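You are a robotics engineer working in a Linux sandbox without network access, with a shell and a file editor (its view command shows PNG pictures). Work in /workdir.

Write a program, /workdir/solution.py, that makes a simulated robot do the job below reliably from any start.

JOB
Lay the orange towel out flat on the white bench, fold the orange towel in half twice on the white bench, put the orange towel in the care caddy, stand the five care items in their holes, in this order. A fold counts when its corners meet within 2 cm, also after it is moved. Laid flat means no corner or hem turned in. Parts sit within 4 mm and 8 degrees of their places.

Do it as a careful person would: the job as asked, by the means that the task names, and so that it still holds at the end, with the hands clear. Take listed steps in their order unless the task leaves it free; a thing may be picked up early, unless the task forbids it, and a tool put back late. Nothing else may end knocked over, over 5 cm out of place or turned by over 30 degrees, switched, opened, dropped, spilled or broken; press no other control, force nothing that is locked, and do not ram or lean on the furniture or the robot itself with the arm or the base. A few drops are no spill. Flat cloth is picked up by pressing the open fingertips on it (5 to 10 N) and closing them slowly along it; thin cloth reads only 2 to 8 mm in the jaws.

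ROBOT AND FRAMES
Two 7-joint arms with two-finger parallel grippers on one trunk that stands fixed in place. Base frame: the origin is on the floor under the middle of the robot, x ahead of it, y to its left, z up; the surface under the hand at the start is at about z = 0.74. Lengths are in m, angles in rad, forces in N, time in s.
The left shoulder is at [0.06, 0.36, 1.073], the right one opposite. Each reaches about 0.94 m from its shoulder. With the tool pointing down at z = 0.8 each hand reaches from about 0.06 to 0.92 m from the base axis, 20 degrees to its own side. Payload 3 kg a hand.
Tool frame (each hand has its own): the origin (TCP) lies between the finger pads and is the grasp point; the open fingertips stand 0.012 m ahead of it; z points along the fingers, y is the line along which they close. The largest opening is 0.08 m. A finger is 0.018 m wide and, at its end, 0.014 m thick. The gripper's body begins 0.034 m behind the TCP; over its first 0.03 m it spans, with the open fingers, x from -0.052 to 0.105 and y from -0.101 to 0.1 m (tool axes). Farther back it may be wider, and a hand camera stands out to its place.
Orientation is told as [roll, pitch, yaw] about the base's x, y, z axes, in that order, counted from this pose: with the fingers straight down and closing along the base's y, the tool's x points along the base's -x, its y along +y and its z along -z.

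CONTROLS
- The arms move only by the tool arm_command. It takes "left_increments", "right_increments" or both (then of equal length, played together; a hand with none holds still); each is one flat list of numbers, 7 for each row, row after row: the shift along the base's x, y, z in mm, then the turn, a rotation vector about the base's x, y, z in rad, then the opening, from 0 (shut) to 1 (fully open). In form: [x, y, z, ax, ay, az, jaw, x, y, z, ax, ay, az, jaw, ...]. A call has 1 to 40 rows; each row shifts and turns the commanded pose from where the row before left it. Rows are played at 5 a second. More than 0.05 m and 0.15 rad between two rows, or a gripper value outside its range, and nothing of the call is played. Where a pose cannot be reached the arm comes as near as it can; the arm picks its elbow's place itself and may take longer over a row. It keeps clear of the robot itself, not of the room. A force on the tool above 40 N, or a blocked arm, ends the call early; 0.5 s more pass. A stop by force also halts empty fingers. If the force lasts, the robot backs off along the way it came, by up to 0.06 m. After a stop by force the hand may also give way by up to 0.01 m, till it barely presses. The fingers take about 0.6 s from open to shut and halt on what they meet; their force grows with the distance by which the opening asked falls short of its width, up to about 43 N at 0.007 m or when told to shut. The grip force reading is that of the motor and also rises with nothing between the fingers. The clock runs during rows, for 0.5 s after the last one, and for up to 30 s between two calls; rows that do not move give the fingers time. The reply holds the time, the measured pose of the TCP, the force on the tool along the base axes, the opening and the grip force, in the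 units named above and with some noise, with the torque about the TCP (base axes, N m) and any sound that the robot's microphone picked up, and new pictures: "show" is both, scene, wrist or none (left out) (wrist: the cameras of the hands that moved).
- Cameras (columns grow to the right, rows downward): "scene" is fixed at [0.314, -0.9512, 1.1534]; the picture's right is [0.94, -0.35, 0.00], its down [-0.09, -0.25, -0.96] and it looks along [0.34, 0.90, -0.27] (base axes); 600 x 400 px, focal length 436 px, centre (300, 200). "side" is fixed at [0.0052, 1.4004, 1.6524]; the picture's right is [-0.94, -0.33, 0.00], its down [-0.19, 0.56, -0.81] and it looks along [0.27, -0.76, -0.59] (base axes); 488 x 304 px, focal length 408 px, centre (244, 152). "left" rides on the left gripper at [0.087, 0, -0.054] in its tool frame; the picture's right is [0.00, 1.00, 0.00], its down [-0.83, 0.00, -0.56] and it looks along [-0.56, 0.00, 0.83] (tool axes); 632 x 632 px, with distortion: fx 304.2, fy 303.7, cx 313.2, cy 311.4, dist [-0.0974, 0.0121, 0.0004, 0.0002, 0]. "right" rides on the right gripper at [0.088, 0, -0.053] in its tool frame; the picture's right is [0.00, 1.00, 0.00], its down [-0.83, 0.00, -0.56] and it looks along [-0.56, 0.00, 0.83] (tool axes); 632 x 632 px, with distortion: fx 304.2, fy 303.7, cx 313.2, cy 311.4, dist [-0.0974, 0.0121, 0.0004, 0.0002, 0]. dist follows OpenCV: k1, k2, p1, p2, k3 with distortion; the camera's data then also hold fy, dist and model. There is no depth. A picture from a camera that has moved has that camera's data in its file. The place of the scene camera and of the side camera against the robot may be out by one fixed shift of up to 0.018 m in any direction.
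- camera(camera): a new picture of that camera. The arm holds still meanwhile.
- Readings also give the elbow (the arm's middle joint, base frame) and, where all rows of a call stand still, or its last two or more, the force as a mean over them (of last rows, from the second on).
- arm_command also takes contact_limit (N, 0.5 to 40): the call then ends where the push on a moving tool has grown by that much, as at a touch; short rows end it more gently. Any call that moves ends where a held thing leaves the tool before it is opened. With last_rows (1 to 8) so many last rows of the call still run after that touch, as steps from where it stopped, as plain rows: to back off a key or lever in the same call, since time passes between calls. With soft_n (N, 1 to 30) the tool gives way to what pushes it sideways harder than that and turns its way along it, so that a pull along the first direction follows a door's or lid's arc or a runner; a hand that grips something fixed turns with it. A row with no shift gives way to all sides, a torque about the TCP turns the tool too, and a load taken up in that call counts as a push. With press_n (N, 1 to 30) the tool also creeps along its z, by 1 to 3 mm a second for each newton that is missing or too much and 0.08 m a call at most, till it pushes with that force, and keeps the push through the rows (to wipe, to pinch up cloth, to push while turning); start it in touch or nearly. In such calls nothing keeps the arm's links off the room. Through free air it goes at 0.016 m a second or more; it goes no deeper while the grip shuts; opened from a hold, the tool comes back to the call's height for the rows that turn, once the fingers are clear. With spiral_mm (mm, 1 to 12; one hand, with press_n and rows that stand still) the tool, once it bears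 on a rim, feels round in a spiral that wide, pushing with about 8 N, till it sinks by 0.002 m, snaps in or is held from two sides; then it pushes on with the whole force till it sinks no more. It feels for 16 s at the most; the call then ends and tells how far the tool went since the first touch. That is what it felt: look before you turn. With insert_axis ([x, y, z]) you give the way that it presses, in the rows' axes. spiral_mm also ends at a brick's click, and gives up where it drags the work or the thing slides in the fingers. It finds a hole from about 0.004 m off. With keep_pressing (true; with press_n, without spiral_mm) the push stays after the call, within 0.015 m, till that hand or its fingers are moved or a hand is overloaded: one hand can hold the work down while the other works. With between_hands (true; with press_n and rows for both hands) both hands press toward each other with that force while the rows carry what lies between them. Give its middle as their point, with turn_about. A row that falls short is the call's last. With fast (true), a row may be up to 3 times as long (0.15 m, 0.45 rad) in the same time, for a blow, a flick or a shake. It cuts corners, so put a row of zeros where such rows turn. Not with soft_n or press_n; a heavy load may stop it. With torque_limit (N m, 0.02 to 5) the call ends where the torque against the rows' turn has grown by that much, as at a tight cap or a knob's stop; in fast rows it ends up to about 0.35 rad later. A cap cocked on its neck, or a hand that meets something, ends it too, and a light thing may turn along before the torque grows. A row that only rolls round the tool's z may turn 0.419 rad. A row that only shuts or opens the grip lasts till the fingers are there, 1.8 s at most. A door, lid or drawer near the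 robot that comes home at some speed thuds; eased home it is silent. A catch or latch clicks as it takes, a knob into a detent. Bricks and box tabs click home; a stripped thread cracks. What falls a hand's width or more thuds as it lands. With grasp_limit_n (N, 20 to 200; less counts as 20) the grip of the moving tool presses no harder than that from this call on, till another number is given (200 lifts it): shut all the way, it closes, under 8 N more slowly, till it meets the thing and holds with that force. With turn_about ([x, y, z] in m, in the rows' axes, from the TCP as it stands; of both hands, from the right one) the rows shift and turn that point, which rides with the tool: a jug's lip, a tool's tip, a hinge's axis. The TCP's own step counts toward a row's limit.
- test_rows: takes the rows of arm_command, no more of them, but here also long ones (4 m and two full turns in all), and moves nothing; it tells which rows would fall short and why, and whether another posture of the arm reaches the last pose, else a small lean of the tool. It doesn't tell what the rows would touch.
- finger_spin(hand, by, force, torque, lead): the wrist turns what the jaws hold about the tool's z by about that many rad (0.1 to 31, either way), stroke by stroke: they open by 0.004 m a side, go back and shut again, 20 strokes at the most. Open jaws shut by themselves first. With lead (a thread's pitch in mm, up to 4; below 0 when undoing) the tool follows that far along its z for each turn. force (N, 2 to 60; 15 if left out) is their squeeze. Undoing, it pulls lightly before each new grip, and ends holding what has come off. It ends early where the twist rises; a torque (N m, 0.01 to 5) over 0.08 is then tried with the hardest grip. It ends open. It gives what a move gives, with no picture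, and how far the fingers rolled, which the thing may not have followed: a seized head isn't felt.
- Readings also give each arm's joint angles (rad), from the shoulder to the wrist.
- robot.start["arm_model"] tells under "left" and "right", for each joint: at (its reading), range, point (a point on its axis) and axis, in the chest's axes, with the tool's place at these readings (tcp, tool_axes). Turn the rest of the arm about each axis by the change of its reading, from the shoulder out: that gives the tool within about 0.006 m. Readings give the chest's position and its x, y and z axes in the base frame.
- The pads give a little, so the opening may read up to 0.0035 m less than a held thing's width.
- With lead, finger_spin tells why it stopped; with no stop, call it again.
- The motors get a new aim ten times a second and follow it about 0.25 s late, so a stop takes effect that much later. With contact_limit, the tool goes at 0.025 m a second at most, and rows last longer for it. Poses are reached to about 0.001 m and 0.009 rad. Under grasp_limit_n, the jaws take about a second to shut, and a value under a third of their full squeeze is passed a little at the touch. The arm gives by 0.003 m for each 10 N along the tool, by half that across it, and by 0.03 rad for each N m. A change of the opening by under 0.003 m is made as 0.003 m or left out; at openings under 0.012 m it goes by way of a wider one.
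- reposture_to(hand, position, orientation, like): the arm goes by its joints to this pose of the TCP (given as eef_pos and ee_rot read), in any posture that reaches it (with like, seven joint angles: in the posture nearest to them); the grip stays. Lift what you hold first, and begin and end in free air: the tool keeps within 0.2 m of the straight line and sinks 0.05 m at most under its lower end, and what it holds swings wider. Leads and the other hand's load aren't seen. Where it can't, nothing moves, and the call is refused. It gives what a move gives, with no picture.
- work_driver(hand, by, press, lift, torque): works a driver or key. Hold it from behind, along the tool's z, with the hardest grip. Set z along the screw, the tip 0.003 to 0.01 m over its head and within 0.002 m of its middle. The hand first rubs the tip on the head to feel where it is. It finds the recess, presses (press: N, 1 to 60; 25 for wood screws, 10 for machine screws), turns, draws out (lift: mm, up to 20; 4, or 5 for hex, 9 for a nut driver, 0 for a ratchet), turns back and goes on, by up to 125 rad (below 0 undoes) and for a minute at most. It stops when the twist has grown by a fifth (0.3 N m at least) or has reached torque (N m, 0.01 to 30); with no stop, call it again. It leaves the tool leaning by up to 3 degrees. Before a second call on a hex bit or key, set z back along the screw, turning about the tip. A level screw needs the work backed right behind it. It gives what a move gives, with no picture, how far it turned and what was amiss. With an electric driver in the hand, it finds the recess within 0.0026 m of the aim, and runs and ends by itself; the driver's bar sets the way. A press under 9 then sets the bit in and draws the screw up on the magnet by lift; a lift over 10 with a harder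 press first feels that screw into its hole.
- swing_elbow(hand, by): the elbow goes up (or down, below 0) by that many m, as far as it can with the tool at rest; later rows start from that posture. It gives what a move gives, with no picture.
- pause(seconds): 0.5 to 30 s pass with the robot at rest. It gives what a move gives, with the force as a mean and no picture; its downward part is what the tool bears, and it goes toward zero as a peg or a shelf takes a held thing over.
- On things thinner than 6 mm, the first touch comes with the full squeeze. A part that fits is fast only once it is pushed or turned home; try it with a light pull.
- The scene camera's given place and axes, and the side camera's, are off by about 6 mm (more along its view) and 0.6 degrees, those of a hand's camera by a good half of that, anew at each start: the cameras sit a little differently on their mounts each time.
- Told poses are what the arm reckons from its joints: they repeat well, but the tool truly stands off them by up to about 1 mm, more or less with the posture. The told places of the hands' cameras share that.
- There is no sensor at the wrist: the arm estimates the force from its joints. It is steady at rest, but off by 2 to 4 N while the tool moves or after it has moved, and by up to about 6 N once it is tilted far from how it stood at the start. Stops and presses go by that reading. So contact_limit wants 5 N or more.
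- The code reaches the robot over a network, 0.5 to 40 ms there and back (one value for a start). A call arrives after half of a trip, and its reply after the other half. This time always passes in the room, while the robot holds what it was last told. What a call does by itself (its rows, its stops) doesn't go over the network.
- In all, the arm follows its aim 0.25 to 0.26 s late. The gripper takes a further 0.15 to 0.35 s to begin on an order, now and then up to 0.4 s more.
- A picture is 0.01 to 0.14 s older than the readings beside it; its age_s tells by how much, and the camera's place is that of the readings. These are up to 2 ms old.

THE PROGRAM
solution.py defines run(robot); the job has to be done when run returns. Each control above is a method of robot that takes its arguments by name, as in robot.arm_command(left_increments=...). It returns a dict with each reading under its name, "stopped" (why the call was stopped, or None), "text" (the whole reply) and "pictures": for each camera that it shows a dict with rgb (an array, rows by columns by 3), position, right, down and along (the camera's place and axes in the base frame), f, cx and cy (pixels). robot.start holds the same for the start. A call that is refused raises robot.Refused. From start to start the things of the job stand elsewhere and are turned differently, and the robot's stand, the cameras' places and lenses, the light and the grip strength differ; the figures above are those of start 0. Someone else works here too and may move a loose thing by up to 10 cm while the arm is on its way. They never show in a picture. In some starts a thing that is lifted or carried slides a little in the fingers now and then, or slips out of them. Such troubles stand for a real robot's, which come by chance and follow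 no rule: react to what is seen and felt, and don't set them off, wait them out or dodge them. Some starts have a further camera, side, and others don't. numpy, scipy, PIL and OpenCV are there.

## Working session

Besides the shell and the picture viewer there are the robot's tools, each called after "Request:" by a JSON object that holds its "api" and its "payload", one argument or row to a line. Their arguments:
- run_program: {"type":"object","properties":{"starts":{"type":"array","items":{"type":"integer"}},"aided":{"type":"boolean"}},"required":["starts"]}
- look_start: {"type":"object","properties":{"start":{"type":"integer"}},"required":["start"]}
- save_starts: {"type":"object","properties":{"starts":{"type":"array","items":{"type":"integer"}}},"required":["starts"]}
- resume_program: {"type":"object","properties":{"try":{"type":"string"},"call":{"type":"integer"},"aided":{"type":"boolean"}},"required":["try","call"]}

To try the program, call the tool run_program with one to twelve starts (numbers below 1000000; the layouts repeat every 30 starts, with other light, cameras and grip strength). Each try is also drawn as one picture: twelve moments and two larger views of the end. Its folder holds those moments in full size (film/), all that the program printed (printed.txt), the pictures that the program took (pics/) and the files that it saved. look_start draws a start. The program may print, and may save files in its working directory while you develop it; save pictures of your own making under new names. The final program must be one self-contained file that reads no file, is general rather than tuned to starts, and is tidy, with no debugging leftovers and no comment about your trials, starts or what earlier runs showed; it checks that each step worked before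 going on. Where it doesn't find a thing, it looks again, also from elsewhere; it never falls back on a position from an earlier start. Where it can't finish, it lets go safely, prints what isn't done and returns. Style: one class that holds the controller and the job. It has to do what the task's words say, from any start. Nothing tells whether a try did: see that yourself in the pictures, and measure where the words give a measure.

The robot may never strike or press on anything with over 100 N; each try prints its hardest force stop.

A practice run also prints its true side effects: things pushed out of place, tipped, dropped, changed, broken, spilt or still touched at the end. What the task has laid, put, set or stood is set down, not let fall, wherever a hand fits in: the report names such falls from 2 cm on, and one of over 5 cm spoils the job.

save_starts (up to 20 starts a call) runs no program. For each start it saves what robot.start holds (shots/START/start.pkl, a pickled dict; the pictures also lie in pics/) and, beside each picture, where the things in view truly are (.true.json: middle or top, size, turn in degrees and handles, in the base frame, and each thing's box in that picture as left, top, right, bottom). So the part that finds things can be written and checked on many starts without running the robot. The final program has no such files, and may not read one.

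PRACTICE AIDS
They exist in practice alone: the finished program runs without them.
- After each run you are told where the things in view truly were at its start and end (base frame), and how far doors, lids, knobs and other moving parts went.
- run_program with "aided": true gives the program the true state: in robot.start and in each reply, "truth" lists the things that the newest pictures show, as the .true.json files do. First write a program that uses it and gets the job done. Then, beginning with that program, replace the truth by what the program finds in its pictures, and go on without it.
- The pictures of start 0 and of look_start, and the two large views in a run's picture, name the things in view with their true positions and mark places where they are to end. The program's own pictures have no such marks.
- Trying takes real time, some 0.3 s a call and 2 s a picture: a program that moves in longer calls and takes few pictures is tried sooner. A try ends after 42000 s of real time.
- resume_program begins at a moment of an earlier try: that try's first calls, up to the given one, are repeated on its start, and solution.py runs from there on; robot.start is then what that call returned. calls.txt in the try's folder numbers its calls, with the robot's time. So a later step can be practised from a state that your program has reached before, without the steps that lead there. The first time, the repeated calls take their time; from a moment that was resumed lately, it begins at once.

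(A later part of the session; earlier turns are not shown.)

```bash
cd /workdir/dev; cat p2_towel.py
```

```text
    # ------------------------------------------------------------------ the towel in pictures

    def orange(self, image):
        """The largest patch that has the towel's colour."""
        red, green, blue = cv2.GaussianBlur(image.astype(np.float32) + 4, (0, 0), 0.7).transpose(2, 0, 1)
        return self.largest(self.opened((red > 1.25 * green) & (red > 1.55 * blue) & (green > 0.9 * blue), 3))

    def outline(self, picture, around=None, radius=1.0, z=BENCH_Z + 0.002):
        """The towel's outline on the bench as points a millimetre apart, counterclockwise; or None."""
        low = np.array([self.near_x + 0.003, self.right_y + 0.003])
        high = np.array([self.near_x + 0.77, self.caddy["middle"][1] + 0.1])
        if around is not None:
            low, high = np.maximum(low, around - radius), np.minimum(high, around + radius)
        if (high - low).min() < 0.01:
            return None
        cloth = self.orange(self.top_down(picture, low, high, z))
        if cloth.sum() < 400:
            return None
        contours = cv2.findContours(cloth.astype(np.uint8), cv2.RETR_EXTERNAL, cv2.CHAIN_APPROX_NONE)[0]
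        points = gaussian_filter1d(low + PIXEL * max(contours, key=len)[:, 0, ::-1], 1.5, axis=0, mode="wrap")
        points = np.vstack([points, points[:1]])
        run = np.r_[0, np.cumsum(np.linalg.norm(np.diff(points, axis=0), axis=1))]
        marks = np.arange(0, run[-1], 0.001)
        points = np.c_[np.interp(marks, run, points[:, 0]), np.interp(marks, run, points[:, 1])]
        return points if self.area(points) > 0 else points[::-1]

    @staticmethod
    def area(outline):
        return cross(outline, np.roll(outline, -1, 0)).sum() / 2

    @staticmethod
    def tip_at(outline, index, stretch=slice(6, 38)):
        """Describes the outline at a vertex: the two edges that meet there, and how much like a bare corner it is."""
        edges = []
        for way in (1, -1):
            points = outline[(index + way * np.arange(400)) % len(outline)]
            middle = points[stretch].mean(0)
            direction = np.linalg.svd(points[stretch] - middle, full_matrices=False)[2][0]
            direction *= np.sign(direction @ (middle - points[0]))
            length = 20
            while length < 390 and np.abs(cross(points[5:length + 5] - points[5], unit(
                    points[length + 4] - points[5]))).max() < 0.0018 + 2e-5 * length:
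                length += 3
            edges.append((middle, direction, length / 1000))
        (m1, d1, l1), (m2, d2, l2) = edges
        angle = np.degrees(np.arccos(np.clip(d1 @ d2, -1, 1)))
        apex = m1 + d1 * cross(m2 - m1, d2) / cross(d1, d2) if 40 < angle < 140 else outline[index]
        blunt = np.linalg.norm(outline - apex, axis=1).min()
        fault = abs(angle - 90) / 8 + max(blunt - 0.003, 0) / 0.002 + max(0.06 - min(l1, l2), 0) / 0.02
        return {"index": index, "point": apex if blunt < 0.007 else outline[index], "blunt": blunt, "angle": angle,
                "apex": apex, "edges": (d1, d2), "lengths": (l1, l2), "inward": unit(d1 + d2), "fault": fault,
                "clean": blunt < 0.009 and abs(angle - 90) < 11}

    def tips(self, outline):
        """All places where the outline turns sharply outward."""
        ahead, behind = np.roll(outline, -16, 0) - outline, outline - np.roll(outline, 16, 0)
        turn = np.arctan2(cross(behind, ahead), (behind * ahead).sum(1))
        peak = np.max([np.roll(turn, k) for k in range(-18, 19)], axis=0)
        return [self.tip_at(outline, i) for i in np.flatnonzero((turn >= peak) & (turn > 0.6))]

    def corners(self, outline):
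        """The corners of a roughly rectangular outline: near left, near right, far right, far left."""
        angle = wrap(np.radians(cv2.minAreaRect((outline / PIXEL).astype(np.float32))[2]), np.pi / 2)
        diagonals = [toward(angle + turn) for turn in (np.pi - 0.6, np.pi + 0.6, -0.6, 0.6)]
        return [self.tip_at(outline, np.argmax(outline @ diagonal), slice(18, 70)) for diagonal in diagonals]

    def look_at_towel(self):
        """The whole outline from above, looking from other places if it isn't seen."""
        near, left = self.place_for_towel()
        middle = np.array([near + 0.13, left - 0.2])
        for shift in ((0.0, 0.0), (0.12, 0.0), (-0.05, 0.15)):
            outline = self.outline(self.look_down("right", middle + shift, 0.48))
            if outline is not None:
                return outline
        raise Unfinished("the towel was not found")

    def place_for_towel(self):
        """Where the near hem and the left edge of the flat towel go: on the bench, and in easy reach of both hands."""
        left = self.wall_y() - 0.032
        near = self.near_x + 0.03
        while dist((near + FLAP, left - TOWEL_LONG + FROM_CORNER), self.shoulder["right"][:2]) < ELBOW_ROOM:
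            near += 0.005
        return near, left

    def openness(self, outline):
        return self.area(outline) / (TOWEL_LONG * TOWEL_SHORT)

    def lies_flat(self, outline, slack=1.0):
        """Whether the outline is the towel's whole rectangle, with no corner or hem turned in."""
        corners = self.corners(outline)
        points = np.array([corner["point"] for corner in corners])
        sides = np.linalg.norm(np.roll(points, -1, 0) - points, axis=1) - [TOWEL_LONG, TOWEL_SHORT] * 2
        return (np.abs(sides).max() < 0.012 * slack and self.openness(outline) > 0.995 - 0.012 * slack
                and all(c["blunt"] < 0.008 * slack and abs(c["angle"] - 90) < 8 * slack for c in corners))

    def near_hem(self, outline):
        """The ends of the near long hem, one for each hand, if the towel is open enough to be taken by it."""
        ends = dict(zip(HANDS, self.corners(outline)))
        if self.openness(outline) > 0.75 and dist(ends["left"]["point"], ends["right"]["point"]) > TOWEL_LONG - 0.09:
            if all(self.grip_at(h, ends[h], ends[OTHER[h]]["point"]) for h in HANDS):
                return ends
        return None

    def next_corner(self, outline, anchor):
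        """The tip at the other end of the long hem that runs from the anchor, or None."""
        best, best_score = None, -np.inf
        for tip in self.tips(outline):
            offset = anchor - tip["point"]
            aim = tip["edges"][int(offset[0] > 0)] @ unit(offset)
            if (60 < tip["angle"] < 150 and TOWEL_SHORT + 0.015 < np.linalg.norm(offset) < TOWEL_LONG + 0.01
                    and abs(offset[0]) > 0.12 and aim > np.cos(0.45 if tip["angle"] < 115 else 0.3)
                    and self.grip_at("right", tip, anchor)):
                score = 10 * offset[1] - min(tip["fault"], 3)
                if score > best_score:
                    best, best_score = tip, score
        return best

    @staticmethod
    def notch(outline, tip, anchor):
        """Where another hem crosses the one from the tip to the anchor, and the ways that the two go on; or None."""
        way = 1 if tip["point"][0] > anchor[0] else -1
        points = outline[(tip["index"] + way * np.arange(260)) % len(outline)]
        ahead, behind = points[32:] - points[16:-16], points[16:-16] - points[:-32]
        turn = way * np.arctan2(cross(behind, ahead), (behind * ahead).sum(1))
        k = np.argmin(turn)
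        return (points[k + 16], unit(behind[k]), -unit(ahead[k])) if turn[k] < -0.5 else None

    def hem_line(self, picture, start, direction):
        """How plainly a hem shows as a thin dark line on the cloth, from near a point on, in about that direction."""
        low, cell = start - 0.09, 0.0005
        view = self.top_down(picture, low, start + 0.09, BENCH_Z + 0.003, cell=cell)
        shade = np.log(view[..., 0].astype(np.float32) + 4)
        dark = cv2.GaussianBlur(shade, (0, 0), 4) - cv2.GaussianBlur(shade, (0, 0), 1.2)
        dark *= cv2.distanceTransform(self.orange(view).astype(np.uint8), cv2.DIST_L2, 3) > 10
        best = 0.0
        for turn, shift in product(np.arange(-0.4, 0.4, 0.025), np.arange(-0.008, 0.008, cell)):
            line = start + shift * perp(direction) + np.outer(np.arange(0.01, 0.05, 0.001), toward(heading(direction) + turn))
            rows, columns = np.rint((line - low) / cell).astype(int).T
            best = max(best, np.percentile(dark[rows, columns], 30))
        return best

    def lies_on_top(self, outline, tip, anchor):
        """Whether the hem from the tip to the anchor runs over the layer that crosses it, not under it."""
        notch = self.notch(outline, tip, anchor)
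        if notch is None:
            return True
        point, own, crossing = notch
        picture = self.look_down("right", point - 0.035 * unit(own + crossing), 0.17)
        return self.hem_line(picture, point, own) > self.hem_line(picture, point, crossing)

    # ------------------------------------------------------------------ handling cloth

    def holds_cloth(self, hand):
        return self.jaw[hand] == 0 and 0.0012 < self.width(hand) < 0.015

    def grip_at(self, hand, tip, partner=None):
        """How a hand can pinch a tip, or None: the spot, the line that the jaws close on, and the way into the cloth.

        A corner is taken by the hem that runs to the partner if there is room, a narrow tip by its middle.
        """
        grips = [(tip["point"] + 0.02 * tip["inward"], tip["inward"], tip["inward"])]
        if tip["angle"] > 68:
            merits = tip["lengths"] if partner is None else [edge @ (partner - tip["point"]) for edge in tip["edges"]]
            first = int(np.argmax(merits))
            grips = []
            for along, sign in ((tip["edges"][first], 1), (tip["edges"][1 - first], -1)):
                inside = perp(along) * np.sign(perp(along) @ tip["inward"])
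                grips += [(tip["point"] + (FROM_CORNER + more) * along + FROM_HEM * inside, sign * along, inside)
                          for more in (0.0, 0.008, 0.016, 0.024)]
        return next((grip for grip in grips if self.can_pinch(hand, grip)), None)

    def can_pinch(self, hand, grip):
        """Whether the hand gets there, with both fingers on the bench and clear of the caddy."""
        spot, along, _ = grip
        for side in (-1, 1):
            finger = spot + side * (PINCH_GAP / 2 + 0.018) * perp(along)
            offset = finger - self.caddy["middle"]
            local = np.abs([offset @ self.caddy["along"], cross(self.caddy["along"], offset)])
            if (local < np.divide(CADDY_SIZE, 2) + 0.018).all():
                return False
        return self.reaches(hand, spot) and spot[0] > self.near_x + 0.01 and spot[1] > self.right_y + 0.005

    def facing(self, hand, xy, along):
        """The yaw at which the hem in a hand's jaws runs that way."""
        middle = self.middle_yaw(hand, xy)
        return self.allowed_yaw(hand, xy, middle + wrap(heading(along) + self.twist[hand] - middle))

    def hover(self, hand, grip):
        spot, along, _ = grip
        self.twist[hand] = 0.0 if abs(wrap(heading(along) - self.middle_yaw(hand, spot))) < 1.9 else np.pi
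        self.jaw[hand] = PINCH_GAP
        return self.travel(hand, self.aloft(hand, spot, BENCH_Z + 0.1, self.facing(hand, spot, along)), BENCH_Z + 0.15)

    def press(self, hands, layers=1):
        """Lowers the fingertips from just over the cloth until each hand presses with 5 to 10 N."""
        idle = {h: self.state[h + "_force"][2] for h in hands}
        drops = {h: self.here(h)[2] - (BENCH_Z + TIP + LAYER * layers - 0.0005) for h in hands}
        for count in (6, 2, 2, 2):
            if not self.play({h: [[0, 0, -1000 * drops[h] / count, 0, 0, 0, self.jaw[h]]] * count
                              + [[0] * 6 + [self.jaw[h]]] * 2 for h in hands}):
                return
            missing = {h: 7.5 - (self.state[h + "_force"][2] - idle[h]) for h in hands}
            if all(abs(force) < 2.5 for force in missing.values()):
                return
            drops = {h: min(force, 7.0) * GIVE for h, force in missing.items()}

    def pinch(self, grips, layers=1):
        """Presses the open fingertips on the cloth, closes them slowly along it and lifts it a little."""
        hands = list(grips)
        self.jaw.update(dict.fromkeys(hands, PINCH_GAP))
        if self.move({h: [pose(grip[0], BENCH_Z + z, self.here(h)[5]) for z in (0.055, TIP + 0.012)]
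                      for h, grip in grips.items()}, step=0.02, rest=1):
            self.press(hands, layers)
            self.play({h: [[0] * 6 + [gap] for gap in np.linspace(PINCH_GAP, 0.008, 4)[1:]] for h in hands})
            self.set_jaws(hands, 0.0)
            self.move({h: [self.raised(h, 0.016)] for h in hands}, step=0.01, rest=1)
        self.let_go([h for h in hands if not self.holds_cloth(h)])

    def let_go(self, hands):
        if hands:
            self.set_jaws(hands, 0.045)
            self.move({h: [self.aloft(h, self.here(h), self.here(h)[2] + 0.08, self.here(h)[5])] for h in hands}, step=0.03)

    def take(self, tips, partner=None):
        """Pinches the cloth at a tip for each hand, after a close look to see that the tips are still there."""
        grips = {h: self.grip_at(h, tip, tips[OTHER[h]]["point"] if len(tips) > 1 else partner) for h, tip in tips.items()}
        if not (all(grips.values()) and all(self.hover(h, grips[h]) for h in tips)):
            return False
        for deeper in (0.0, 0.004, 0.01, 0.018):
            now = {}
            for hand, tip in tips.items():
                if not self.holds_cloth(hand):
                    outline = self.outline(self.snap(hand), tip["point"], 0.08)
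                    if outline is None or np.linalg.norm(outline - tip["point"], axis=1).min() > 0.03:
                        return False
                    shifts = [seen["point"] - tip["point"] for seen in self.tips(outline)
                              if dist(seen["point"], tip["point"]) < 0.02 and seen["inward"] @ tip["inward"] > 0.95
                              and max(seen["fault"], tip["fault"]) < 3]
                    spot, along, inside = grips[hand]
                    inward = deeper * inside if tip["clean"] else (deeper + 0.008) * tip["inward"]
                    now[hand] = (spot + sum(shifts[:1]) + inward, along, inside)
            if not all(self.can_pinch(h, grip) for h, grip in now.items()):
                return False
            self.pinch(now)
            if all(self.holds_cloth(h) for h in tips):
                return True
        return False

    def shake(self, hands):
        """Shakes the hanging towel out, so that bent hems and corners fall straight, and lets it come to rest."""
        strokes = [-70, 0] + [140, 0, -140, 0] * 2 + [120, 0, -80, 0, 30] + [0] * 10
        self.play({h: [[dx, 0, 0, 0, 0, 0, 0] for dx in strokes] for h in hands}, fast=True)
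        return all(self.holds_cloth(h) for h in hands)

    def put_down(self):
        """Lowers whatever cloth the hands still hold on the free part of the bench, and lets go."""
        near, left = self.place_for_towel()
        spots = {"left": (near + 0.05, left - 0.07), "right": (near + 0.05, left - 0.3)}
        holding = [h for h in HANDS if self.holds_cloth(h)]
        if any(self.here(h)[2] > BENCH_Z + 0.06 for h in holding):
            self.move({h: [self.aloft(h, spots[h], BENCH_Z + 0.04, self.here(h)[5])] for h in holding}, step=0.03)
        self.let_go([h for h in HANDS if self.jaw[h] == 0])

    # ------------------------------------------------------------------ laying the towel flat

    def hanging_spot(self):
        return np.array([0.52, min(self.wall_y() - 0.1, -0.12), 1.47])

    @staticmethod
    def level(hand, point, back=0.0, turn=0.0):
        """A pose with the fingers nearly level and pointing across the bench, so far short of a point."""
        yaw = -SIDE[hand] * (1.3 - turn)
        return tilted(point[:2] - back * toward(yaw), point[2], yaw, 1.3)

    def lowest_line(self, picture, spot):
        """The sight line to the lowest point of the towel that hangs under a spot, or None."""
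        sure = self.orange(picture["rgb"][:345])
        if sure.sum() < 150:
            return None
        red, green, blue = self.balanced(picture)[:345].transpose(2, 0, 1)      # seen edge on, the cloth is paler
        labels = cv2.connectedComponents((sure | (red > 1.04 * green) & (red > 1.2 * blue)).astype(np.uint8))[1]
        cloth = (labels == labels[sure][0]) & (cv2.distanceTransform((~sure).astype(np.uint8), cv2.DIST_L2, 3) < 60)
        lines = self.sight_lines(picture, np.argwhere(cloth)[:, ::-1]) @ picture["axes"]
        offset = spot[:2] - picture["position"][:2]
        lines *= (offset @ offset / np.maximum(lines[:, :2] @ offset, 1e-6))[:, None]
        bottom = lines[np.argmin(lines[:, 2])]
        near = lines[(np.linalg.norm(lines - bottom, axis=1) < 0.03) & (lines[:, 2] < bottom[2] + 0.015)]
        return np.r_[near[:, :2].mean(0), bottom[2]]

    def lowest_point(self, hand):
        """Where the towel in the other hand ends, from two pictures side by side; or None."""
        spot, sights = self.hanging_spot(), []
        height = spot[2] - 0.38
        for side in (-1, 1, -1, 1):
            self.go(hand, self.level(hand, np.array([spot[0] + 0.06 * side, spot[1], height + 0.03]), 0.17),
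                    rest=2 if sights else 15)
            picture = self.snap(hand)
            line = self.lowest_line(picture, spot)
            if line is None:
                height, sights = min(height + 0.1, spot[2] - 0.22), []
                continue
            sights.append((picture["position"], line))
            height = np.clip(picture["position"][2] + line[2], max(height - 0.04, spot[2] - 0.48), spot[2] - 0.22)
            if len(sights) > 1:
                (a, u), (b, v) = sights[-2:]
                ends = a + u * cross(b - a, v) / cross(u, v), b + v * cross(b - a, u) / cross(u, v)
                if dist(*ends) < 0.035 and dist(ends[0][:2], spot[:2]) < 0.15:
                    return min(ends, key=lambda end: end[2])
        return None

    def take_lowest(self, hand):
        """The other hand lets the towel hang, and this one takes its lowest corner."""
        holder, spot = OTHER[hand], self.hanging_spot()
        self.jaw[hand], self.twist[hand] = OPEN, 0.0
        if self.here(holder)[2] < BENCH_Z + 0.3:
            self.go(holder, self.aloft(holder, self.here(holder), BENCH_Z + 0.4, self.here(holder)[5]))
        waiting = self.level(hand, spot - [0, 0, 0.33], 0.24)
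        if hand == "left":                          # on a straight way there its wrist may flip over
            self.set_jaws([hand], OPEN, rest=0)
            self.reposture(hand, waiting, [0.85, -0.25, -0.1, 2.4, 1.95, 0.6, -2.25])
        for turn in (0.0, 0.8, 0.4, 0.0, 0.8):      # a corner that faces the hand broadside slips out of the jaws
            if not turn:                            # shaken just over the bench, it cannot be flung off it
                if not (self.move({holder: [self.level(holder, spot + [0.03, 0, -0.2])], hand: [waiting]})
                        and self.shake([holder])):
                    break
            if not (self.go(holder, self.level(holder, spot, turn=turn)) and self.holds_cloth(holder)):
                break
            tip = self.lowest_point(hand)
            if tip is not None and tip[2] > BENCH_Z + 0.2:
                grip = tip + [0, 0, 0.016]
                self.go(hand, self.level(hand, grip, 0.08), self.level(hand, grip, -0.002), step=0.025)
                self.set_jaws([hand], 0.0)
                if self.holds_cloth(hand):
                    return True
                self.set_jaws([hand], OPEN)
                self.go(hand, self.level(hand, grip, 0.22))
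        return False

    def hand_over(self, hand):
        """Of two hands that hold the towel one above the other, the lower goes up and the upper lets go."""
        spot, other = self.hanging_spot(), OTHER[hand]
        self.move({hand: [self.level(hand, spot - [0, 0, z], back) for z, back in ((0.2, 0.04), (0.05, 0.0))],
                   other: [self.level(other, spot - [0, 0, z], 0.14) for z in (0.05, 0.18)]})
        self.set_jaws([other], OPEN)

    def spread(self, span, hang, end, way, height=0.03, shaken=True):
        """Both hands lift the towel `span` apart so that it hangs by `hang`, shake it out and draw it along x.

        The left hand stops at `end`, at that height.
        """
        y = {"left": end[1], "right": end[1] - span}
        start = max(end[0] - way * (hang - height + 0.09), 0.29)
        while self.stretch("left", (start, y["left"]), BENCH_Z + hang + 0.05, 0.7) > 0.69:
            start -= 0.005

        def carry(*points, **options):
            return self.move({h: [self.aloft(h, (x, y[h]), BENCH_Z + z, self.facing(h, (end[0], y[h]), (0, -SIDE[h])))
                                  for x, z in points] for h in HANDS}, **options)

        if self.here("left")[2] < BENCH_Z + 0.15:
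            self.move({h: [self.aloft(h, self.here(h), BENCH_Z + 0.15, self.here(h)[5])] for h in HANDS})
        if shaken and not (carry((0.47, hang + 0.14)) and self.shake(HANDS)):
            return False
        carry((start, hang + 0.05), step=0.03, rest=6)
        return carry((start, hang + 0.015), (start + 0.06 * way, hang - 0.012), (end[0] - 0.02 * way, height + 0.005),
                     (end[0], height), step=0.02) and all(self.holds_cloth(h) for h in HANDS)

    def lay_by_hem(self, span, way):
        near, left = self.place_for_towel()
        end = (near + (FLAP if way < 0 else TOWEL_SHORT - FLAP), left - FROM_CORNER)
        if self.spread(span, TOWEL_SHORT - FLAP, end, way):
            self.let_go(HANDS)

    def apart(self):
        return dist(self.here("left")[:3], self.here("right")[:3])

    def take_middle(self):
        """The right hand pinches the towel far from its edges: for one that offers no tip, or lies in the caddy."""
        outline, along, options = self.look_at_towel(), self.caddy["along"], []
        polygon = (outline[::4] / PIXEL).astype(np.float32)
        for spot in product(*(np.arange(low, high, 0.01) for low, high in zip(outline.min(0), outline.max(0)))):
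            grip, offset = (np.array(spot), perp(along), None), spot - self.caddy_point(-0.03, 0)
            inside = max(abs(offset @ along), abs(cross(along, offset))) < 0.075 and self.reaches("right", spot)
            if inside or self.can_pinch("right", grip):
                options.append((cv2.pointPolygonTest(polygon, tuple(grip[0] / PIXEL), True), grip, 6 if inside else 2))
        if options:
            _, grip, layers = max(options, key=lambda option: option[0])
            self.park("left", far=True)
            if self.hover("right", grip):
                self.pinch({"right": grip}, layers)
        return self.holds_cloth("right")

    def take_diagonal(self, outline):
        """From any heap: what hangs lowest is a corner, and what hangs lowest from a corner is the opposite one."""
        middle = outline.mean(0)
        tips = [tip for tip in self.tips(outline) if self.grip_at("right", tip)]
        tips.sort(key=lambda tip: min(tip["fault"], 3) - 15 * dist(tip["point"], middle)
                  + 5 * (dist(tip["point"], self.shoulder["right"][:2]) < ELBOW_ROOM - 0.02))
        if not (any(self.take({"right": tip}) for tip in tips[:2]) or self.take_middle()):
            return False
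        if not self.take_lowest("left"):
            return False
        self.hand_over("left")
        return self.take_lowest("right")

    def take_fold(self, outline):
        """The right hand pinches the right end of the fold that the towel was laid by."""
        edge = outline[np.abs(outline[:, 1] - self.right_y - 0.04) < 0.002]
        for deeper in (0.014, 0.024) if len(edge) else ():
            grip = (edge[np.argmin(edge[:, 0])] + [deeper, 0], np.array([0.0, 1.0]), None)
            if not self.holds_cloth("right") and self.can_pinch("right", grip) and self.hover("right", grip):
                self.pinch({"right": grip})
        return self.holds_cloth("right")

    def open_out(self, outline):
        """Lays the towel by a diagonal, turning it over until a long hem from the left hand lies on top; then by that hem."""
        near, left = self.place_for_towel()
        holding, span = self.take_diagonal(outline), DIAGONAL_SPAN
        for way in (-1, 1, -1, 1):
            end = (max(near - 0.02, self.near_x + 0.05) if way < 0 else near + 0.29, left - 0.01)
            if not (holding and self.spread(span, 0.235, end, way)):
                return
            self.let_go(["right"])
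            outline, anchor = self.look_at_towel(), self.here("left")[:2]
            tip = self.next_corner(outline, anchor)
            if tip is not None and self.lies_on_top(outline, tip, anchor):
                if self.take({"right": tip}, anchor):
                    self.lay_by_hem(min(self.apart(), HEM_SPAN), 1)
                return
            if tip is not None and way < 0 and self.take_fold(outline):
                span = self.apart()
            else:
                holding, span = self.take_lowest("right"), DIAGONAL_SPAN

    def smooth(self, corners, layers=1):
        """Brushes corners down and outward with the shut fingers of the right hand, just clear of the cloth."""
        z = BENCH_Z + TIP + 0.0015 + 0.0025 * layers
        self.jaw["right"] = 0.0
        for corner in corners:
            end = corner["apex"] if corner["blunt"] < 0.025 else corner["point"]
            end = np.array([end[0], min(end[1] + 0.004 * corner["inward"][1], self.wall_y() - 0.028)])
            start = end + 0.065 * corner["inward"]
            yaw = self.yaw_for("right", end, self.caddy["along"], 1.0)
            if self.reaches("right", end) and self.travel("right", pose(start, z + 0.012, yaw), BENCH_Z + 0.075):
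                self.go("right", pose(start, z, yaw), pose(end, z, yaw), pose(end, z + 0.012, yaw), step=0.012)

    def lay_flat(self):
        """Opens the towel out and lays it by a long hem again and again until it lies flat; returns its outline."""
        relaid, way = 0, 1
        for _ in range(20):
            self.put_down()
            self.park("left")
            outline = self.look_at_towel()
            if self.lies_flat(outline, 2.5):
                self.smooth(self.corners(outline))
                outline = self.look_at_towel()
                if self.lies_flat(outline) and self.near_hem(outline):
                    return outline
            ends = self.near_hem(outline) if relaid < (9 if self.openness(outline) > 0.95 else 4) else None
            relaid = relaid + 1 if ends else 0
            if ends is None:
                self.open_out(outline)
                way = 1
            elif self.take(ends):
                clean = all(tip["clean"] for tip in ends.values())
                way = -1 if clean and (way > 0 or self.openness(outline) > 0.97 and relaid % 3) else 1
                self.lay_by_hem(min(self.apart() + 0.015 * clean, HEM_SPAN), way)
        raise Unfinished("the towel could not be laid flat")
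```

```bash
cd /workdir/dev; cat p3_fold.py p9_tail.py
```

```text
    # ------------------------------------------------------------------ folding and stowing

    def hem_middle(self, hand, near, far):
        """The grip at the middle of a short hem, by a picture from straight above it; None if the hem has moved."""
        hem = unit(far["apex"] - near["apex"])
        inside = -SIDE[hand] * perp(hem)
        spot = (near["apex"] + far["apex"]) / 2
        self.twist[hand], self.jaw[hand] = 0.0, PINCH_GAP
        self.travel(hand, self.aloft(hand, spot + 0.04 * inside, BENCH_Z + 0.2, self.facing(hand, spot, inside)))
        outline, ends = self.outline(self.snap(hand), spot, 0.2), []
        for corner in (near, far) if outline is not None else ():
            close = outline[np.linalg.norm(outline - corner["apex"], axis=1) < 0.03]
            if len(close):
                ends.append(close[np.abs(cross(hem, close - close[np.argmin(close @ corner["inward"])])) < 0.02])
        if len(ends) < 2:
            return None
        along = (np.percentile(ends[0] @ hem, 10) + np.percentile(ends[1] @ hem, 90)) / 2
        across = np.median(outline[np.linalg.norm(outline - spot, axis=1) < 0.04] @ inside)
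        return along * hem + (across + FROM_CORNER) * inside, inside, None

    def fold_lengthwise(self, outline):
        """Both hands pinch up the towel's long middle line, so that its halves hang together, and lay it down so."""
        near_left, near_right, far_right, far_left = self.corners(outline)
        grips = {"left": self.hem_middle("left", near_left, far_left),
                 "right": self.hem_middle("right", near_right, far_right)}
        if not all(grip and self.can_pinch(h, grip) and self.hover(h, grip) for h, grip in grips.items()):
            return False
        for _ in range(3):
            self.pinch({h: grip for h, grip in grips.items() if not self.holds_cloth(h)})
            if all(self.holds_cloth(h) for h in HANDS):
                break
        else:
            return False
        end = (0.43, self.place_for_towel()[1] - FROM_CORNER)
        if not self.spread(self.apart(), TOWEL_SHORT / 2 - FLAP, end, -1, shaken=False):
            return False
        self.let_go(HANDS)
        return True

    @staticmethod
    def ends_of(outline):
        """The middles of the folded towel's right and left end, and its widths there."""
        along = perp(toward(wrap(np.radians(cv2.minAreaRect((outline / PIXEL).astype(np.float32))[2]), np.pi / 2)))
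        u, v = outline @ along, outline @ perp(along)
        middles, widths = [], []
        for depth in (u - u.min(), u.max() - u):
            sides = v[np.abs(depth - min(0.035, depth.max() / 2)) < 0.01]
            middle = (sides.max() + sides.min()) / 2
            end = u[(depth < depth.max() / 2) & (np.abs(v - middle) < 0.35 * np.ptp(sides))]
            middles.append((np.median(end) if len(end) else u[np.argmin(depth)]) * along + middle * perp(along))
            widths.append(np.ptp(sides))
        return *middles, widths

    def end_now(self, picture, middle, way):
        """Where a close picture shows the towel's colour to end, going that way near a point; or None."""
        steps = np.arange(-0.045, 0.04, PIXEL)
        points = middle + steps[:, None, None] * way + np.arange(-0.04, 0.04, 0.002)[:, None] * perp(way)
        pixels = self.pixels(picture, np.dstack([points, np.full(points.shape[:2], BENCH_Z + 0.003)]))
        colours = np.log(picture["rgb"][pixels[..., 1], pixels[..., 0]] + 4.0)
        cloth = np.median(colours[:10], axis=(0, 1))
        unlike = np.median(np.abs(colours - cloth).max(2), axis=1)
        end = np.argmax(np.cumsum(0.25 - np.minimum(unlike, 0.5)))
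        return middle + steps[end] * way if cloth[0] - cloth[2] > 0.44 and end < len(steps) - 5 else None

    def slide_to_edge(self, outline, layers):
        """Slides the folded towel until its right end juts over the bench's edge; the middles of its ends, or None."""
        right, left, _ = self.ends_of(outline)
        length = dist(right, left)
        for _ in range(5):
            way = unit(left - right)
            right, yaw = left - length * way, heading(-perp(way))
            right = self.end_now(self.look_down("right", right, 0.2), right, -way)
            if right is None:
                return None
            pull = (right[1] - self.right_y + OVERHANG) / way[1]
            if abs(pull) < 0.0035:
                return right, left
            spot = right + (0.06 - min(pull, 0)) * way
            self.jaw["right"] = PINCH_GAP
            self.travel("right", pose(spot, BENCH_Z + 0.07, yaw), BENCH_Z + 0.1)
            if self.go("right", pose(spot, BENCH_Z + TIP + 0.012 + LAYER * layers, yaw), step=0.02, rest=1):
                self.press(["right"], layers)
                self.go("right", self.here("right") - np.r_[(pull + 0.002 * np.sign(pull)) * way, 0, 0, 0, 0], step=0.008)
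            self.go("right", self.raised("right", 0.06), step=0.02)
            right, left, _ = self.ends_of(self.look_at_towel())
        return None

    def take_end(self, right, way, gap, thickest):
        """Takes the end that juts over the edge by its faces, with level fingers; the lower one strokes it up."""
        edge = right + (self.right_y - right[1]) / way[1] * way

        def at(out, z, lean=1.57):
            return pose(edge - (TIP + out) * way, BENCH_Z + z, heading(-perp(way)), lean * way)

        self.jaw["right"] = gap
        if not self.travel("right", at(0.05, 0.12, 1.2)):
            return False
        for out, stroke in ((0.0035, 0.0025), (0.002, 0.005), (0.002, 0.001)):
            if (self.go("right", at(0.035, gap / 2 - 0.017), step=0.03)
                    and self.go("right", at(out, gap / 2 - 0.017), step=0.008, contact_limit=8)
                    and self.go("right", at(out + stroke, gap / 2 + 0.002), step=0.006)
                    and self.play({"right": [[0, 0, -1000 * (gap - 0.012) / 8, 0, 0, 0, opening]
                                             for opening in np.linspace(gap, 0.012, 5)[1:]]})):
                self.set_jaws(["right"], 0.0)
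            if self.jaw["right"] == 0 and 0.0022 < self.width("right") < thickest:
                return True
            self.set_jaws(["right"], gap)
            self.go("right", at(0.035, 0.006), step=0.015)
        self.go("right", at(0.05, 0.15, 1.2), step=0.03)
        return False

    def fold_across(self, outline):
        """The right hand carries the right end of the strip over to the left one, which it keeps in sight."""
        ends = self.slide_to_edge(outline, 2)
        if ends is None:
            return False
        way = unit(ends[1] - ends[0])
        right, left = ends - 0.024 * perp(way)      # held nearer to its two corners, they cannot curl under
        if not self.take_end(right, way, 0.044, 0.0036):
            return False
        start = self.here("right")
        flap = (start[:2] - right) @ way + 0.019

        def carry(origin, *marks):
            return self.go("right", *(pose(origin + shift * way, BENCH_Z + z, start[5], lean * way)
                                      for shift, z, lean in marks), step=0.018, rest=1) and self.holds_cloth("right")

        if not carry(start[:2], (0.01, 0.05, 1.1), (0.035, 0.075, 0.6), (0.08, 0.105, 0.2), (0.18, 0.15, 0.0)):
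            return False
        left = self.end_now(self.snap("right"), left, way)
        if left is None or not (carry(left - flap * way, (-0.09, 0.12, -0.4), (-0.07, 0.1, -0.6), (-0.053, 0.075, -0.3))
                                and carry(left - flap * way, (-0.01, 0.045, -0.1), (0.0, 0.024, 0.0))):
            return False
        self.let_go(["right"])
        return True

    def stow(self, outline):
        """Lifts the packet by its fold, trails it over the rack and lays it in the caddy's compartment."""
        self.look_for_caddy()
        self.park("left", far=True)
        ends = self.slide_to_edge(outline, 4)
        if ends is None:
            return False
        way, along = unit(ends[1] - ends[0]), self.caddy["along"]
        if not self.take_end(ends[0], way, 0.056, 0.015):
            return False
        at = self.here("right")
        self.go("right", *(pose(at[:2] + shift * way, BENCH_Z + z, at[5], lean * way)
                           for shift, z, lean in ((0.0, 0.05, 1.1), (0.04, 0.16, 0.3), (0.12, 0.26, 0.0))), step=0.02)
        for marks, step in ((((0.2, 0.26), (0.2, 0.21)), 0.025),
                            (((0.1, 0.185), (0.02, 0.125), (-0.052, 0.072), (-0.08, 0.055), (-0.08, 0.034)), 0.015)):
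            if not self.holds_cloth("right"):
                return False
            self.go("right", *(self.aloft("right", self.caddy_point(s, 0), BENCH_Z + z, heading(perp(along)))
                               for s, z in marks), step=step, rest=3)
        self.let_go(["right"])
        return True

    def folded(self, length, layers):
        """The towel's outline if it is a full rectangle of that length and half the towel's width; else None."""
        self.park("left")
        middle = self.look_at_towel().mean(0)
        outline = self.outline(self.look_down("right", middle, 0.3), z=BENCH_Z + LAYER * layers)
        if outline is None:
            return None
        sides = PIXEL * np.sort(cv2.minAreaRect((outline / PIXEL).astype(np.float32))[1])
        self.measured = sides, self.area(outline) / sides.prod()
        neat = np.abs(sides - [TOWEL_SHORT / 2, length]).max() < 0.03 and self.area(outline) > 0.85 * sides.prod()
        return outline if neat else None

    def fold_and_stow(self):
        """Takes the towel through its steps, and begins anew where one of them doesn't pass its check."""
        for _ in range(5):
            outline = self.lay_flat()
            for step, length, layers in ((self.fold_lengthwise, TOWEL_LONG, 2), (self.fold_across, TOWEL_LONG / 2, 4),
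                                         (self.stow, TOWEL_LONG / 2, 6)):
                outline = self.folded(length, layers) if step(outline) else None
                if outline is None:
                    break
            else:
                return
        raise Unfinished("the towel could not be folded and stowed")

    def run(self):
        self.survey()
        self.fold_and_stow()
        self.stand_items()


def run(robot):
    CaddyJob(robot).run()
```

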